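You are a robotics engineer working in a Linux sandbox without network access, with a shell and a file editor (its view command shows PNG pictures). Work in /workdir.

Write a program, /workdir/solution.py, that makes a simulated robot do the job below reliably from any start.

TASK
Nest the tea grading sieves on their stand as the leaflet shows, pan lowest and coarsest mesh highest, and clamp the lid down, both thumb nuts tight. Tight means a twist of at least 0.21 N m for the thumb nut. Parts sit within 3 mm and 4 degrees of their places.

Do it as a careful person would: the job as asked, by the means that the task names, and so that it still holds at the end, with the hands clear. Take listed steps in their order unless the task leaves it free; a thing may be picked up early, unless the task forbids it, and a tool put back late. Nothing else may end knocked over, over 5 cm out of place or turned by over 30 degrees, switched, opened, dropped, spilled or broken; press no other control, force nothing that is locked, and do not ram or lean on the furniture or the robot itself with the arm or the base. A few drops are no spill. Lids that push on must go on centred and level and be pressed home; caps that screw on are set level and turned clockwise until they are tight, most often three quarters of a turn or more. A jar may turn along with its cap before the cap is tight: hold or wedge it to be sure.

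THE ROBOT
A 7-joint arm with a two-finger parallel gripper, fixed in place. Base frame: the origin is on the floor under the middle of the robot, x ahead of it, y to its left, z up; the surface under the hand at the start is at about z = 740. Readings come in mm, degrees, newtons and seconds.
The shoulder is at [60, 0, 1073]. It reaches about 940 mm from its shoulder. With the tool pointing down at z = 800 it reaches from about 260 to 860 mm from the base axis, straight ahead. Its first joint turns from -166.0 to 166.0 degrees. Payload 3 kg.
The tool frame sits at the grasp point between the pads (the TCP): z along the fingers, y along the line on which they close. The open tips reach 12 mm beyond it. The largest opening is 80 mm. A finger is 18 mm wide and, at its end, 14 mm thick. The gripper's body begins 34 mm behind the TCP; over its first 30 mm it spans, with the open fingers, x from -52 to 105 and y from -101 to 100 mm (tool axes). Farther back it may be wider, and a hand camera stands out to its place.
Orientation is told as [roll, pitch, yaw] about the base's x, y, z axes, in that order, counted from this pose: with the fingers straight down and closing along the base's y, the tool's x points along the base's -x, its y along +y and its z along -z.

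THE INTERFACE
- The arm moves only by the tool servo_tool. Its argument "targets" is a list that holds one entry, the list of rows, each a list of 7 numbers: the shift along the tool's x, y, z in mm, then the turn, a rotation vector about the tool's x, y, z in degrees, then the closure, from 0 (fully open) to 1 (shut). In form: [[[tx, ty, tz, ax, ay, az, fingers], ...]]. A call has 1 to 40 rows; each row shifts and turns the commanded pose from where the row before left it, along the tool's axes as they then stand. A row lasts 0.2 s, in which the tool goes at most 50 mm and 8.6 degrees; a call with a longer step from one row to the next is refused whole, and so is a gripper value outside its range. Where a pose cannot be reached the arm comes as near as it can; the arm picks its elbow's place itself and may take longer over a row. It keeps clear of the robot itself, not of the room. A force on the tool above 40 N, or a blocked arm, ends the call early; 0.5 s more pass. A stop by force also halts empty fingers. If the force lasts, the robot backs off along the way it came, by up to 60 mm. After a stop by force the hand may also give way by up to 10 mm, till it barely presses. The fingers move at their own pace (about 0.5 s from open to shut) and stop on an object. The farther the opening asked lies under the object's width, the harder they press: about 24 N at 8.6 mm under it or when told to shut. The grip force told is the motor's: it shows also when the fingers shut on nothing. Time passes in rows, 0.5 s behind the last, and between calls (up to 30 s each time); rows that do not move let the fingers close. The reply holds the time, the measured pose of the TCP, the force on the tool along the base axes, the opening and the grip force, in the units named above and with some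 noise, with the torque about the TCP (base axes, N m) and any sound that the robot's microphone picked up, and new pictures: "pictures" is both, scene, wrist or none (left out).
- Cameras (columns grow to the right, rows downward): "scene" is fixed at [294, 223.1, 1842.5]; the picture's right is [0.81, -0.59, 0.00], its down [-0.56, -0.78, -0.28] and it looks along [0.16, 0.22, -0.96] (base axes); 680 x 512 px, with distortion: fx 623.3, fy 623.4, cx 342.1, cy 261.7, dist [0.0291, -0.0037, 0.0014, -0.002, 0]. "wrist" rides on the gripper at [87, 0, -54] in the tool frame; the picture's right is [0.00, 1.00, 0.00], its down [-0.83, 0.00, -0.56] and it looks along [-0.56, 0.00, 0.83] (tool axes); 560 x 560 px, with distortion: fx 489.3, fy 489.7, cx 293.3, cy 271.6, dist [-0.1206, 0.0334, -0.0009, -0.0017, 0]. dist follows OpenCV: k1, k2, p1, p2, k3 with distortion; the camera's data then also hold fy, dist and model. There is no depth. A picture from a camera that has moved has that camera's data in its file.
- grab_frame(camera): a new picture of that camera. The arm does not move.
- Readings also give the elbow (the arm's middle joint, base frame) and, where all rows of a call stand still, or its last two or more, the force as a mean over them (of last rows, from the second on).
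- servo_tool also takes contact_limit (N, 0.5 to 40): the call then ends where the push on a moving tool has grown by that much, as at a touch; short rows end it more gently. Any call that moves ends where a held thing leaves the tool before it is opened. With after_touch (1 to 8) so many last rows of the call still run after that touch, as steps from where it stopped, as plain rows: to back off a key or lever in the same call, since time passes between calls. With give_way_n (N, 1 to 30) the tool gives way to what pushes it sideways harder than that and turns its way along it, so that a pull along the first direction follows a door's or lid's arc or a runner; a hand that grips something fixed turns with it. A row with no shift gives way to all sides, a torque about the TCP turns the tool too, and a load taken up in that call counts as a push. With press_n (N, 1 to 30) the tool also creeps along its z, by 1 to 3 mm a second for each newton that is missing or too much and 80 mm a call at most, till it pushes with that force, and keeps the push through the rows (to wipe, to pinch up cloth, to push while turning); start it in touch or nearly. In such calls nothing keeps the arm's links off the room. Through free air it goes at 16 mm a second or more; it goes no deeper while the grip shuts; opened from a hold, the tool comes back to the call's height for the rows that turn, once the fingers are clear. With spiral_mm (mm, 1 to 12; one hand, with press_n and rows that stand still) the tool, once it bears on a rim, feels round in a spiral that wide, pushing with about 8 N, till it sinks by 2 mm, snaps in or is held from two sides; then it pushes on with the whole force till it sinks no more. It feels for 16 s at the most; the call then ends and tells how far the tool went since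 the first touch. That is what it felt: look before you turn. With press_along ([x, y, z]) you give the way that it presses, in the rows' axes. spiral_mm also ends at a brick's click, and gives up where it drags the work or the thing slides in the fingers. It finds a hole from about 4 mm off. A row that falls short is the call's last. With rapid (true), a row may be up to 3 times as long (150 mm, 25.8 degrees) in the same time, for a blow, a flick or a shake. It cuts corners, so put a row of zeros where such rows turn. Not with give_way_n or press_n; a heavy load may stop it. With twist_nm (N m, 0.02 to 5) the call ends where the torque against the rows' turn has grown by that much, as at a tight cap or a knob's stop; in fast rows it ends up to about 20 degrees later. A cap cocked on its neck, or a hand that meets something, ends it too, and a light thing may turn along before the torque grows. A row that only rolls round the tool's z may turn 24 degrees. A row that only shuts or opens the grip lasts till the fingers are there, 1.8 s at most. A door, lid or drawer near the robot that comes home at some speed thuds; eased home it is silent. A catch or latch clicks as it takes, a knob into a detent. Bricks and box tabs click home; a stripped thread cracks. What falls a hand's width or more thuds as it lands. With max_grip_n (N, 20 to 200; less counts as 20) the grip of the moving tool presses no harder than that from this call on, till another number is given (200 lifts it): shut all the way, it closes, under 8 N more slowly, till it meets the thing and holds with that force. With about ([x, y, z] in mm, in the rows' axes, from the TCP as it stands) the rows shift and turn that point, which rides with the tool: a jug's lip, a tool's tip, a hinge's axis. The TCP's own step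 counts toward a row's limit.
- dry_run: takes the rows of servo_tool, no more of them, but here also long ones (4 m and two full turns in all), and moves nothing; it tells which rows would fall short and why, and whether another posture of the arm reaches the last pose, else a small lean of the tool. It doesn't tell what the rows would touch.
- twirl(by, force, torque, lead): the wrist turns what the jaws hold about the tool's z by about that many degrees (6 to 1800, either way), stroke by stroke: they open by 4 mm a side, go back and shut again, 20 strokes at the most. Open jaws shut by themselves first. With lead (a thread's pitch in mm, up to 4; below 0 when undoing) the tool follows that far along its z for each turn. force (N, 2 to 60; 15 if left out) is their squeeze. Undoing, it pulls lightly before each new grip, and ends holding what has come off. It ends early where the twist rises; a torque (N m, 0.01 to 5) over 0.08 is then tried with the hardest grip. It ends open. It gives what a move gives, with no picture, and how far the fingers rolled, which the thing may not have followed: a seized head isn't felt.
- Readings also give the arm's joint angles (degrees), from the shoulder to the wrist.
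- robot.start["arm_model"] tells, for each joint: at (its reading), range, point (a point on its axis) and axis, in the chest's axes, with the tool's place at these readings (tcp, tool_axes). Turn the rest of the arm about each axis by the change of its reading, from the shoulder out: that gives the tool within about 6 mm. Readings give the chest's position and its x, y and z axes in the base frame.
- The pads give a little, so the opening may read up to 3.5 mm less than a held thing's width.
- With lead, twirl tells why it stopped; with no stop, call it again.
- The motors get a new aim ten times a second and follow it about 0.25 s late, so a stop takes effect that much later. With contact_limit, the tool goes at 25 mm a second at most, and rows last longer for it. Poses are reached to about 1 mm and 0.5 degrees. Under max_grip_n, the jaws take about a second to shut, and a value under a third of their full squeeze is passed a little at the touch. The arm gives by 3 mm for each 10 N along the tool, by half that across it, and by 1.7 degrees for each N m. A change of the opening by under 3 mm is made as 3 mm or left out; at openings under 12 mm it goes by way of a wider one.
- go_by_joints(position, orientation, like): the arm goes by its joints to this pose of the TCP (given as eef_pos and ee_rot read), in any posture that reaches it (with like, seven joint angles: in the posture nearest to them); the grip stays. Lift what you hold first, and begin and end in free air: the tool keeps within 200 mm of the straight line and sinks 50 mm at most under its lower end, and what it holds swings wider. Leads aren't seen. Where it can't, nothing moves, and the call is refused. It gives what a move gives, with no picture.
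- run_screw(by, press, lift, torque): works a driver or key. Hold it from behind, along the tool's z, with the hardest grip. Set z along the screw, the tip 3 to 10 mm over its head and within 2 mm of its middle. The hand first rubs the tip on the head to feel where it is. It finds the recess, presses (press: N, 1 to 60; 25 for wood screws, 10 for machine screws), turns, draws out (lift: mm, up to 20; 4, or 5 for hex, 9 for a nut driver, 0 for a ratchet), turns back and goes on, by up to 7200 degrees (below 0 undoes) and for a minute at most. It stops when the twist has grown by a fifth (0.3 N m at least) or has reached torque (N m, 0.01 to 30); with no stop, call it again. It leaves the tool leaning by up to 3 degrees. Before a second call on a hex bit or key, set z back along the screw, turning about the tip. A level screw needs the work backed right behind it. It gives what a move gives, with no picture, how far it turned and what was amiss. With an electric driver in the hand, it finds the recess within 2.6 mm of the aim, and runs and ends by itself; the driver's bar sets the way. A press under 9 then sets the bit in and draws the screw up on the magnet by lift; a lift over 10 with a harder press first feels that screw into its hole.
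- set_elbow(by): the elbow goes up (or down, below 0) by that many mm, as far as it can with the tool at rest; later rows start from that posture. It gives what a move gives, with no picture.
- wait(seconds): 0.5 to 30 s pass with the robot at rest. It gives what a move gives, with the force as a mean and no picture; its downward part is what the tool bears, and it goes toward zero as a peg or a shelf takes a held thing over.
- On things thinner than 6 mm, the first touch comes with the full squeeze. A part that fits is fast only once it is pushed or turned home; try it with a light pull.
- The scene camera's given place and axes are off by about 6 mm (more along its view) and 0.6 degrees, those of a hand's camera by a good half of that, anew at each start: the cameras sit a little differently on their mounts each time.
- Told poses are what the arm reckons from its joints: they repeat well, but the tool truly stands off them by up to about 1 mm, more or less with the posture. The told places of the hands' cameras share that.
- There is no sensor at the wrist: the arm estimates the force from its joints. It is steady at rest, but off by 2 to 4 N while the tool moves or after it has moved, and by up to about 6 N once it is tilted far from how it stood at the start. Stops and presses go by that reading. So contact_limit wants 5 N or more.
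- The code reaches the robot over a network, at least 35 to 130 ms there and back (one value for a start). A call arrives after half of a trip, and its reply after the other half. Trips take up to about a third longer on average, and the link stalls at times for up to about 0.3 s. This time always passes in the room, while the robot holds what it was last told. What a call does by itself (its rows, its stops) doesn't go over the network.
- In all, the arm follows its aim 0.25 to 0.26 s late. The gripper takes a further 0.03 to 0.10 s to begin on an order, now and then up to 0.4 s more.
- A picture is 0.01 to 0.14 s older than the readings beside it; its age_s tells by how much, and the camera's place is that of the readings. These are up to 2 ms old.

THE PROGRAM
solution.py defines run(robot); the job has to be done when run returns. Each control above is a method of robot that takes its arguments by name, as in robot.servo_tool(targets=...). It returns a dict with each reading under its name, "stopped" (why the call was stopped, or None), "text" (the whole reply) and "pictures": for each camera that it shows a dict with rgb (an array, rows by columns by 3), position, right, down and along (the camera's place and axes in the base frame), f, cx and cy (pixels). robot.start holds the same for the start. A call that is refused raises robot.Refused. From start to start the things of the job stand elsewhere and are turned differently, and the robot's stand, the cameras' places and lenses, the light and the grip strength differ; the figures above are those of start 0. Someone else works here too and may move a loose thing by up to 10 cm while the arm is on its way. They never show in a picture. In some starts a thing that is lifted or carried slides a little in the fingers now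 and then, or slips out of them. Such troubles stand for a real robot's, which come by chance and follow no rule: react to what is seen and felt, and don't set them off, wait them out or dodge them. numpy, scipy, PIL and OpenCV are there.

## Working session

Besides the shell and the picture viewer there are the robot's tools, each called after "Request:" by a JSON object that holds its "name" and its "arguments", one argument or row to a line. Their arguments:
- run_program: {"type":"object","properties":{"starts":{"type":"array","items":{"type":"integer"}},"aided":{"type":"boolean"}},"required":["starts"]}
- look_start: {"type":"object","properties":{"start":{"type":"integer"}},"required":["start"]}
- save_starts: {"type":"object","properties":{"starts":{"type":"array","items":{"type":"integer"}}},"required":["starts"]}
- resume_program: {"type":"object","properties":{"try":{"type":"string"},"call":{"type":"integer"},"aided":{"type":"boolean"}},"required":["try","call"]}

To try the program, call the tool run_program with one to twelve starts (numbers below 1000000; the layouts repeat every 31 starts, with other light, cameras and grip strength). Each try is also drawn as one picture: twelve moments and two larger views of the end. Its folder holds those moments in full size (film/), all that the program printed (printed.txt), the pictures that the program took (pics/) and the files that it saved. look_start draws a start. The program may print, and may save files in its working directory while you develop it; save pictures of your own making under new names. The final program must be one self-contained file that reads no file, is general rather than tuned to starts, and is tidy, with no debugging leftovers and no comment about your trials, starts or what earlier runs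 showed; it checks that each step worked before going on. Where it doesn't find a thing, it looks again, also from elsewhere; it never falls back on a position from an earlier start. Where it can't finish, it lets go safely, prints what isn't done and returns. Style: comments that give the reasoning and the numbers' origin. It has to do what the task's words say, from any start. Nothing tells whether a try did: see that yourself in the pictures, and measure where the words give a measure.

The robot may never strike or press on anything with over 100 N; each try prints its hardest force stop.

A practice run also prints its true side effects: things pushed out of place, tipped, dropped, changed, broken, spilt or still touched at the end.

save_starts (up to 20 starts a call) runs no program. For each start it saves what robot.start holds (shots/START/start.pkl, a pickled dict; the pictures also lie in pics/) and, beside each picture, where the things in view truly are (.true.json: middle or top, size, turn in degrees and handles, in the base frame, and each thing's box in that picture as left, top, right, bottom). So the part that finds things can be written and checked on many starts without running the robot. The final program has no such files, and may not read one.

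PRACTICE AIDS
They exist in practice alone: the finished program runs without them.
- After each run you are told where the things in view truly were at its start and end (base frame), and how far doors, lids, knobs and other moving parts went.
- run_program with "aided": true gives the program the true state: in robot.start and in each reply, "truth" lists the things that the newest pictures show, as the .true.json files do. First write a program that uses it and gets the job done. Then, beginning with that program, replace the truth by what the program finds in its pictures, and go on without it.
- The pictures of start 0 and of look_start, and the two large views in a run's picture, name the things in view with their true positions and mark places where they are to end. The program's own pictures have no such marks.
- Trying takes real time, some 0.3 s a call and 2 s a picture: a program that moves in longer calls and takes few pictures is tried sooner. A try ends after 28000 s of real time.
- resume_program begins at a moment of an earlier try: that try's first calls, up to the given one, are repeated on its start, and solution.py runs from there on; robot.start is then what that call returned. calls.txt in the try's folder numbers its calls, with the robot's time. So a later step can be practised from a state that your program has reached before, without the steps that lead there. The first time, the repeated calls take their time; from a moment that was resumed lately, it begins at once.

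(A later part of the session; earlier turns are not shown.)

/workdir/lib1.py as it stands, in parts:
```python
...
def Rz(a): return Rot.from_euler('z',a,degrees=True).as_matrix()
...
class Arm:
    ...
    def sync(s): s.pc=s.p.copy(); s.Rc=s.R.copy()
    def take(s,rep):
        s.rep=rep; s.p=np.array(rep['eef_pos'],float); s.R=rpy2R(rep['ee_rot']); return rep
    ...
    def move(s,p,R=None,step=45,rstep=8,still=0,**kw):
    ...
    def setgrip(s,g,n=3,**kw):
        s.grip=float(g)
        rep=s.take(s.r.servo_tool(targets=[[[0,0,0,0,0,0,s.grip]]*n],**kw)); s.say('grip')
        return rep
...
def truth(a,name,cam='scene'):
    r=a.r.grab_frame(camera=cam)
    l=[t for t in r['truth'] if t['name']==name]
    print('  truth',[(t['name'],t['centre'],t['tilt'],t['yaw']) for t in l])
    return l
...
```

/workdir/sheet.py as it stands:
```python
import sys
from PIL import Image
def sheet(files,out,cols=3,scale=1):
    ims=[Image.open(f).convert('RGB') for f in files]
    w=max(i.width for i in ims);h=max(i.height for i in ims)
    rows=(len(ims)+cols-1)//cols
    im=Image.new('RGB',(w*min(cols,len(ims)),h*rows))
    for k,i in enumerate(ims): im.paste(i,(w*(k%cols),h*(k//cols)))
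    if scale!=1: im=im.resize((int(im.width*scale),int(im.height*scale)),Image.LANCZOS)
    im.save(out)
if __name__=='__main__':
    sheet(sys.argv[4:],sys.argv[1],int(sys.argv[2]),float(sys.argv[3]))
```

Request:
{"name": "resume_program", "arguments": {
  "try": "runs/008_start9",
  "call": 122,
  "aided": true
}}

```text
start 9: the program ran to its end; ended at 380 s after 25 calls; force stops 0; side effects: none; picture: runs/009_start9/film.png
truly, at the start (base frame, mm): sieve stand middle [659.0, 113.0, 849.0], turned -90.0 degrees; brass pan middle [701.0, -235.0, 756.0], turned -90.0 degrees; blue sieve middle [698.0, 290.0, 756.0], turned -90.0 degrees; green sieve middle [497.0, -97.0, 756.0], turned -64.0 degrees; yellow sieve middle [788.0, 448.0, 756.0], turned -136.0 degrees; orange sieve middle [699.0, -81.0, 756.0], turned -85.0 degrees; red sieve middle [572.0, 315.0, 756.0], turned -94.0 degrees; sieve lid middle [436.0, 393.0, 753.0], turned 176.0 degrees; clamp bar middle [528.0, 103.0, 758.0], turned -101.0 degrees; thumb nut middle [575.0, -258.0, 748.0], turned 31.0 degrees; thumb nut middle [769.0, -352.0, 748.0], turned -101.0 degrees; bar rest middle [528.0, 103.0, 746.0], turned -101.0 degrees
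truly, at the end (base frame, mm): sieve stand middle [660.0, 113.0, 849.0], turned -90.0 degrees; brass pan middle [659.0, 112.0, 772.0], turned -72.0 degrees; blue sieve middle [658.0, 112.0, 796.0], turned -106.0 degrees; green sieve middle [658.0, 112.0, 820.0], turned -52.0 degrees; yellow sieve middle [788.0, 448.0, 756.0], turned -136.0 degrees; orange sieve middle [658.0, 113.0, 844.0], turned -79.0 degrees; red sieve middle [572.0, 315.0, 756.0], turned -94.0 degrees; sieve lid middle [658.0, 113.0, 865.0], turned -124.0 degrees; clamp bar middle [658.0, 113.0, 933.0], turned -90.0 degrees; thumb nut middle [659.0, 33.0, 946.0], turned -128.0 degrees; thumb nut middle [769.0, -352.0, 748.0], turned -101.0 degrees; leaflet middle [870.0, -37.0, 873.0], turned -90.0 degrees; bar rest middle [528.0, 103.0, 746.0], turned -101.0 degrees
 -0.4] stopped in row 11: it sank and bears again, or is held from two sides; the commanded pose is now the measured one F [0.74, 1.97, 8.01] M [0.03, 0.21, 0.02] w 29.2 29.8
time: 230.5
eef_pos: [659.7, 33.6, 961.3]
ee_rot: [0.2, -0.3, -60.2]
wrist_force: [3.0, 0.3, 0.2]
mean force: [0.74, 1.97, 8.01]
moment: [0.03, 0.21, 0.02]
width: 29.2
finger_force: 29.8
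joint angles: [3.6, 15.9, -0.4, 114.6, -0.1, 49.2, 63.5]
elbow: [225.2, 10.0, 1354.2]
joints allow a turn about the tool's z of: [60.0, -310.0]
the tool went since the first touch: [0.0, 0.0, 0.0]
chest position: [-0.0, -0.0, 1072.9]
chest axes: [[1.0, 0.0, -0.0001], [0.0, 1.0, 0.0], [0.0001, 0.0, 1.0]]
stops so far: 1
stopped in row 11: it sank and bears again, or is held from two sides; the commanded pose is now the measured one
  truth [('thumb nut', [659.0, 33.0, 954.0], 0, -129.0), ('thumb nut', [769.0, -352.0, 748.0], 0, -101.0)]
time: 279.9
eef_pos: [659.7, 33.9, 959.2]
ee_rot: [-0.3, -0.6, -60.3]
wrist_force: [-1.0, 1.6, 1.3]
mean force: [-0.94, 1.53, 1.25]
moment: [-0.18, 0.05, 0.01]
width: 45.3
finger_force: 0.0
joint angles: [7.7, 16.3, -4.5, 114.4, 0.7, 49.4, 63.2]
elbow: [227.1, 16.0, 1353.0]
chest position: [-0.1, -0.0, 1072.9]
chest axes: [[1.0, 0.0, 0.0], [0.0, 1.0, 0.0], [0.0, 0.0, 1.0]]
stops so far: 1
fingers rolled: 720.0
strokes: 5
  truth [('thumb nut', [659.0, 33.0, 951.0], 0, -128.0), ('thumb nut', [769.0, -352.0, 748.0], 0, -101.0)]
time: 330.0
eef_pos: [660.2, 33.5, 957.0]
ee_rot: [-0.8, -1.0, -60.1]
wrist_force: [1.4, 2.6, 1.1]
mean force: [1.32, 2.53, 1.09]
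moment: [-0.28, 0.33, -0.27]
width: 45.3
finger_force: 0.0
joint angles: [9.3, 16.6, -6.1, 114.2, 0.6, 49.5, 63.1]
elbow: [228.1, 19.0, 1352.0]
chest position: [-0.1, -0.0, 1072.9]
chest axes: [[1.0, 0.0, 0.0], [0.0, 1.0, 0.0], [0.0, 0.0, 1.0]]
stops so far: 1
fingers rolled: 720.0
strokes: 5
  truth [('thumb nut', [659.0, 33.0, 949.0], 0, -128.0), ('thumb nut', [769.0, -352.0, 748.0], 0, -101.0)]
time: 380.3
eef_pos: [659.6, 34.5, 955.5]
ee_rot: [-1.2, -0.9, -60.2]
wrist_force: [0.7, 1.6, -0.1]
mean force: [0.67, 1.64, -0.18]
moment: [-0.13, 0.03, -0.17]
width: 45.3
finger_force: 0.0
joint angles: [9.7, 16.9, -6.4, 114.0, 0.7, 49.9, 63.2]
elbow: [228.8, 20.0, 1352.0]
chest position: [-0.1, -0.0, 1072.9]
chest axes: [[1.0, 0.0, 0.0], [0.0, 1.0, 0.0], [0.0, 0.0, 1.0]]
stops so far: 1
fingers rolled: 720.0
strokes: 5
  truth [('thumb nut', [659.0, 33.0, 946.0], 0, -128.0), ('thumb nut', [769.0, -352.0, 748.0], 0, -101.0)]
```

```bash
cd /workdir; grep -vE "^(time|eef_pos|ee_rot|wrist_force|mean force|moment|width|finger_force|chest|elbow|joint angles|stops so)" runs/009_start9/printed.txt | head -32 | cut -c1-200; ls runs/009_start9/pics/*.png | xargs -n1 basename | tr '\n' ' '
```

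```text
dict_keys(['stopped', 'text', 'time', 'eef_pos', 'ee_rot', 'wrist_force', 'moment', 'width', 'finger_force', 'joint angles', 'elbow', 'chest position', 'chest axes', 'stops so far', 'taken', 'truth', 
grip t 197.4 [658.5  70.1 943. ] err [0.  0.  0.1] [0. 0. 0.] None F [-0.58, 0.06, 3.42] M [-0.08, -0.07, -0.16] w 48.3 0.1
move t 199.5 [ 659.    70.8 1079.2] err [ 0.5  0.7 -0.8] [-0.  -0.  -0.1] None F [-1.9, 2.0, 0.5] M [-0.11, 0.02, -0.16] w 48.3 0.1
joints t 202.8 [ 575.2 -258.2 1080.2] err [ 0.2 -0.2  0.2] [-0.1 -0.1  0.1] None F [1.7, 0.4, 0.2] M [0.05, 0.32, -0.19] w 48.3 0.0
   like [-26.6   4.5   0.  111.6   0.   63.9 -26.6] got [-22.2, 4.4, -4.5, 111.7, 0.3, 63.7, -26.9]
move t 205.7 [ 575.6 -258.1  800.5] err [ 0.6 -0.1  0.5] [-0.1 -0.1  0.2] None F [1.8, 0.4, -0.7] M [-0.15, 0.32, -0.16] w 52.2 0.0
[-25.6, 30.3, -0.9, 120.9, 0.8, 28.6, -27.4]
  truth [('thumb nut', [575.0, -258.0, 748.0], 0, 31.0), ('thumb nut', [769.0, -352.0, 748.0], 0, -101.0)]
move t 206.5 [ 575.2 -258.   800.5] err [0.2 0.  0.5] [-0.1 -0.1  0.2] None F [2.23, 0.32, -1.0] M [-0.12, 0.38, -0.17] w 52.2 0.0
move t 208.0 [ 575.4 -258.   755.9] err [ 0.4  0.  -0.1] [-0.1 -0.1  0.2] None F [0.0, 1.2, 2.1] M [-0.18, 0.1, -0.04] w 52.2 0.1
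grip t 209.4 [ 575.3 -257.9  756. ] err [0.3 0.1 0. ] [-0.1 -0.1  0.2] None F [-0.12, 1.55, 2.15] M [-0.18, 0.09, -0.04] w 29.2 30.4
grip t 210.7 [ 575.3 -257.9  756. ] err [0.3 0.1 0. ] [-0.1 -0.1  0.2] None F [-0.04, 1.37, 1.96] M [-0.18, 0.09, -0.03] w 52.2 0.0
move t 212.2 [ 575.7 -257.9  755.7] err [ 0.7  0.1 -0.3] [-0.3  0.1  0.3] None F [0.0, -0.3, -0.8] M [-0.06, 0.06, -0.04] w 52.2 0.1
[-44.1, 38.1, 15.9, 118.3, -22.9, 26.5, -101.0]
grip t 213.6 [ 575.7 -257.8  755.6] err [ 0.7  0.2 -0.4] [-0.3  0.1  0.2] None F [-0.1, -0.27, -0.62] M [-0.06, 0.05, -0.02] w 29.2 30.2
move t 215.7 [ 575.4 -257.4 1080.5] err [0.4 0.6 0.5] [-0.2  0.1  0.1] None F [0.1, 0.1, -2.1] M [-0.15, 0.05, -0.09] w 29.2 29.8
[-51.8, 4.9, 26.0, 111.5, -2.6, 64.1, -114.7]
joints t 220.6 [ 659.2   33.  1079.6] err [ 0.2  0.  -0.4] [-0.1 -0.2  0.1] None F [-1.4, -2.1, -0.7] M [0.14, -0.16, -0.19] w 29.2 30.0
   like [  3.2   8.6   0.  106.2   0.   65.2  63.2] got [-2.2, 8.6, 5.7, 106.4, -1.0, 64.9, 63.8]
move t 222.4 [659.2  32.9 985.1] err [ 0.2 -0.1  0.1] [-0.1 -0.2  0.2] None F [-1.6, 0.0, 0.3] M [-0.15, -0.15, -0.06] w 29.2 29.6
  truth [('thumb nut', [659.0, 32.0, 977.0], 0, -128.0), ('thumb nut', [769.0, -352.0, 748.0], 0, -101.0)]
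move t 225.8 [659.7  33.7 961.3] err [0.7 0.7 1.3] [-0.  -0.1  0.2] stopped in row 13: the force on the tool changed by as much as was asked; the commanded pose now lies on the row's line, as far alon
joints allow a turn about the tool's z of: [60.0, -280.0]
stopped in row 13: the force on the tool changed by as much as was asked; the commanded pose now lies on the row's line, as far along as the tool got
  truth [('thumb nut', [659.0, 33.0, 954.0], 0, -128.0), ('thumb nut', [769.0, -352.0, 748.0], 0, -101.0)]
move t 230.5 [659.7  33.6 961.3] err [ 0.  -0.1  0. ] [-0.1 -0.2 -0.4] stopped in row 11: it sank and bears again, or is held from two sides; the commanded pose is now the measured one F [0.74, 1.97, 
joints allow a turn about the tool's z of: [60.0, -310.0]
the tool went since the first touch: [0.0, 0.0, 0.0]
stopped in row 11: it sank and bears again, or is held from two sides; the commanded pose is now the measured one
  truth [('thumb nut', [659.0, 33.0, 954.0], 0, -129.0), ('thumb nut', [769.0, -352.0, 748.0], 0, -101.0)]
fingers rolled: 720.0
strokes: 5
151_wrist.png 156_wrist.png 160_wrist.png 163_wrist.png 167_wrist.png 168_wrist.png 169_wrist.png 170_wrist.png 172_wrist.png 175_wrist.png 178_wrist.png 181_wrist.png 
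```

```bash
cd /workdir; d=runs/009_start9/pics; python3 sheet.py v/a.png 3 0.7 $d/{151,160,163,167,169,181}_wrist.png; tail -5 runs/009_start9/calls.txt; cat > e7.py <<'E'
def short(r):
    print(' | '.join(l for l in r['text'].split('\n') if not l.startswith(('chest','elbow','wrist_force'))), '| stopped=',r['stopped'])
def run(robot):
    a=Arm(robot); print(list(robot.start.keys()))
    r=a.take(robot.twirl(by=720,force=25,torque=0.35,lead=1.25)); short(r); print(list(r.keys())); truth(a,'thumb nut','wrist')
    r=a.take(robot.twirl(by=90,force=25,torque=0.35,lead=1.25)); short(r); truth(a,'thumb nut','wrist')
    a.sync(); a.setgrip(1)
    for i in range(10):
        a.move(a.pc,a.Rc@Rz(1.0),still=2)
    truth(a,'thumb nut','wrist')
    a.setgrip(.4)
E
cat lib1.py e7.py > solution.py
```

```text
143 280.0 s grab_frame
144 330.0 s twirl
145 330.0 s grab_frame
146 380.3 s twirl
147 380.3 s grab_frame
```

View /workdir/v/a.png

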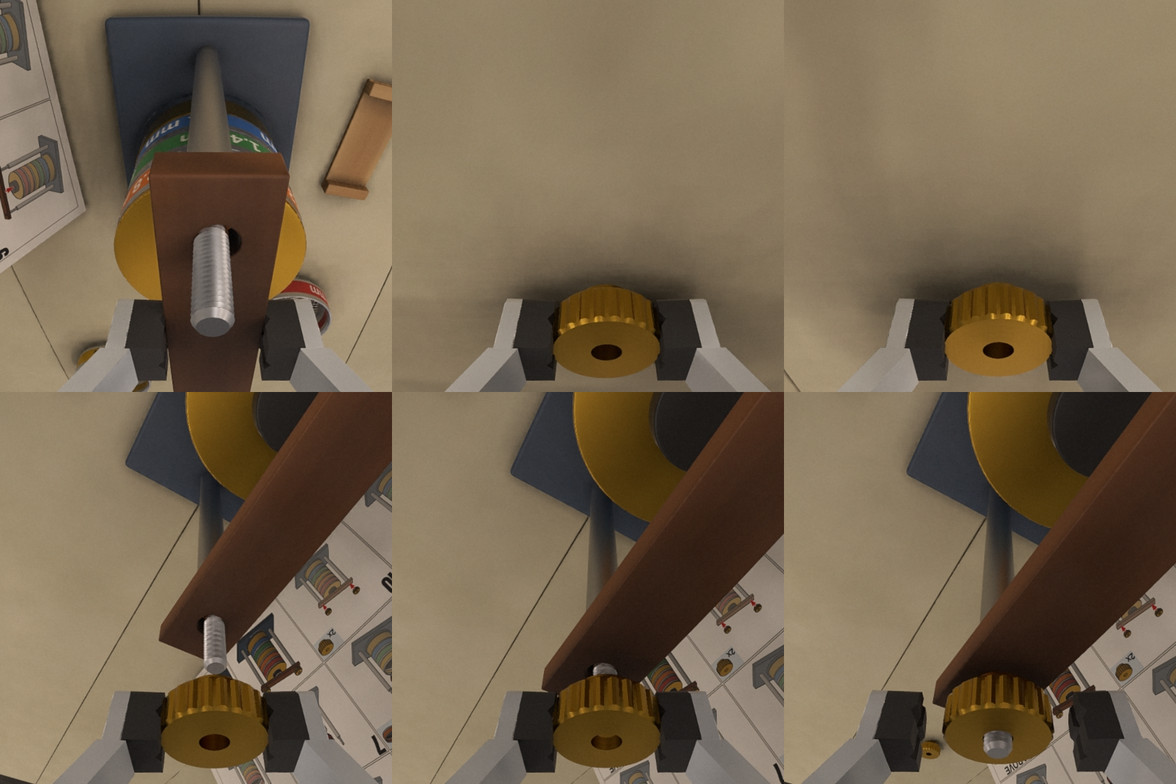

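Request:
{"name": "resume_program", "arguments": {
  "try": "runs/009_start9",
  "call": 147,
  "aided": true
}}

```text
start 9: the program ran to its end; ended at 419 s after 17 calls; force stops 0; side effects: none; picture: runs/010_start9/film.png
truly, at the start (base frame, mm): sieve stand middle [659.0, 113.0, 849.0], turned -90.0 degrees; brass pan middle [701.0, -235.0, 756.0], turned -90.0 degrees; blue sieve middle [698.0, 290.0, 756.0], turned -90.0 degrees; green sieve middle [497.0, -97.0, 756.0], turned -64.0 degrees; yellow sieve middle [788.0, 448.0, 756.0], turned -136.0 degrees; orange sieve middle [699.0, -81.0, 756.0], turned -85.0 degrees; red sieve middle [572.0, 315.0, 756.0], turned -94.0 degrees; sieve lid middle [436.0, 393.0, 753.0], turned 176.0 degrees; clamp bar middle [528.0, 103.0, 758.0], turned -101.0 degrees; thumb nut middle [575.0, -258.0, 748.0], turned 31.0 degrees; thumb nut middle [769.0, -352.0, 748.0], turned -101.0 degrees; bar rest middle [528.0, 103.0, 746.0], turned -101.0 degrees
truly, at the end (base frame, mm): sieve stand middle [660.0, 113.0, 849.0], turned -90.0 degrees; brass pan middle [659.0, 112.0, 772.0], turned -72.0 degrees; blue sieve middle [658.0, 112.0, 796.0], turned -106.0 degrees; green sieve middle [658.0, 112.0, 820.0], turned -52.0 degrees; yellow sieve middle [788.0, 448.0, 756.0], turned -136.0 degrees; orange sieve middle [658.0, 113.0, 844.0], turned -79.0 degrees; red sieve middle [572.0, 315.0, 756.0], turned -94.0 degrees; sieve lid middle [658.0, 113.0, 865.0], turned -124.0 degrees; clamp bar middle [659.0, 113.0, 933.0], turned -90.0 degrees; thumb nut middle [659.0, 33.0, 946.0], turned -145.0 degrees; thumb nut middle [769.0, -352.0, 748.0], turned -101.0 degrees; leaflet middle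 [870.0, -37.0, 873.0], turned -90.0 degrees; bar rest middle [528.0, 103.0, 746.0], turned -101.0 degrees
time', 'eef_pos', 'ee_rot', 'wrist_force', 'mean force', 'moment', 'width', 'finger_force', 'joint angles', 'elbow', 'chest position', 'chest axes', 'stops so far', 'fingers rolled', 'strokes', 'truth', 'pictures']
  truth [('thumb nut', [659.0, 33.0, 946.0], 0, -139.0), ('thumb nut', [769.0, -352.0, 748.0], 0, -101.0)]
time: 404.7 | eef_pos: [659.4, 34.8, 955.3] | ee_rot: [-0.2, -1.1, -72.5] | mean force: [1.46, 0.99, -1.62] | moment: [-0.23, 0.17, -0.04] | width: 45.3 | finger_force: 0.1 | joint angles: [11.0, 16.6, -7.9, 114.7, 1.6, 48.8, 75.0] | stops so far: 1 | fingers rolled: 1.0 | strokes: 2 | stopped: the twist at the wrist rose to the torque asked for | stopped= the twist at the wrist rose to the torque asked for
  truth [('thumb nut', [659.0, 33.0, 946.0], 0, -140.0), ('thumb nut', [769.0, -352.0, 748.0], 0, -101.0)]
grip t 406.1 [659.4  34.8 955.3] err [0. 0. 0.] [0.1 0.  0. ] None F [1.44, 0.94, -1.32] M [-0.32, 0.44, 0.0] w 29.2 30.4
move t 407.3 [659.4  34.9 955.3] err [0.  0.1 0. ] [ 0.1 -0.   0.3] None F [1.37, 0.32, -1.18] M [-0.09, -0.12, 0.21] w 29.2 29.9
move t 408.4 [659.4  34.9 955.3] err [0.  0.1 0. ] [ 0.1 -0.   0.3] None F [1.25, 0.49, -0.9] M [-0.11, 0.27, 0.33] w 29.2 30.0
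move t 409.6 [659.4  34.9 955.3] err [0.  0.1 0. ] [ 0.1 -0.   0.3] None F [1.12, 0.41, -0.95] M [-0.15, 0.24, 0.49] w 29.2 29.8
move t 410.7 [659.4  34.9 955.2] err [ 0.   0.1 -0.1] [0.1 0.  0.4] None F [0.75, 0.3, -0.86] M [-0.22, -0.3, 0.32] w 29.2 30.5
move t 411.9 [659.4  34.9 955.2] err [ 0.   0.1 -0.1] [0.2 0.  0.5] None F [1.12, 0.17, -1.09] M [-0.21, -0.26, 0.34] w 29.2 29.9
move t 413.1 [659.4  35.  955.2] err [ 0.   0.2 -0.1] [0.2 0.1 0.6] None F [0.96, 0.48, -1.22] M [-0.22, 0.15, 0.48] w 29.2 29.8
move t 414.2 [659.5  35.  955.2] err [ 0.1  0.2 -0.1] [0.3 0.1 0.7] None F [0.85, 0.98, -0.95] M [-0.21, 0.27, 0.43] w 29.4 30.3
move t 415.3 [659.5  34.9 955.2] err [ 0.1  0.1 -0.1] [-0.   0.2  0.5] None F [0.83, 1.95, -0.88] M [-0.19, 0.37, 0.35] w 29.4 30.0
move t 416.5 [659.5  34.9 955.2] err [ 0.1  0.1 -0.1] [-0.   0.2  0.5] None F [0.78, 0.66, -0.78] M [-0.18, -0.11, 0.32] w 29.7 29.7
move t 417.6 [659.5  34.9 955.2] err [ 0.1  0.1 -0.1] [-0.   0.2  0.7] None F [1.11, 0.58, -0.95] M [-0.13, 0.23, 0.46] w 29.7 30.0
  truth [('thumb nut', [659.0, 33.0, 946.0], 0, -145.0), ('thumb nut', [769.0, -352.0, 748.0], 0, -101.0)]
grip t 419.0 [659.5  34.6 955.2] err [ 0.1 -0.2 -0.1] [-0.   0.2 -0.4] None F [1.04, 0.53, -1.55] M [-0.11, 0.15, 0.02] w 47.6 0.1
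```

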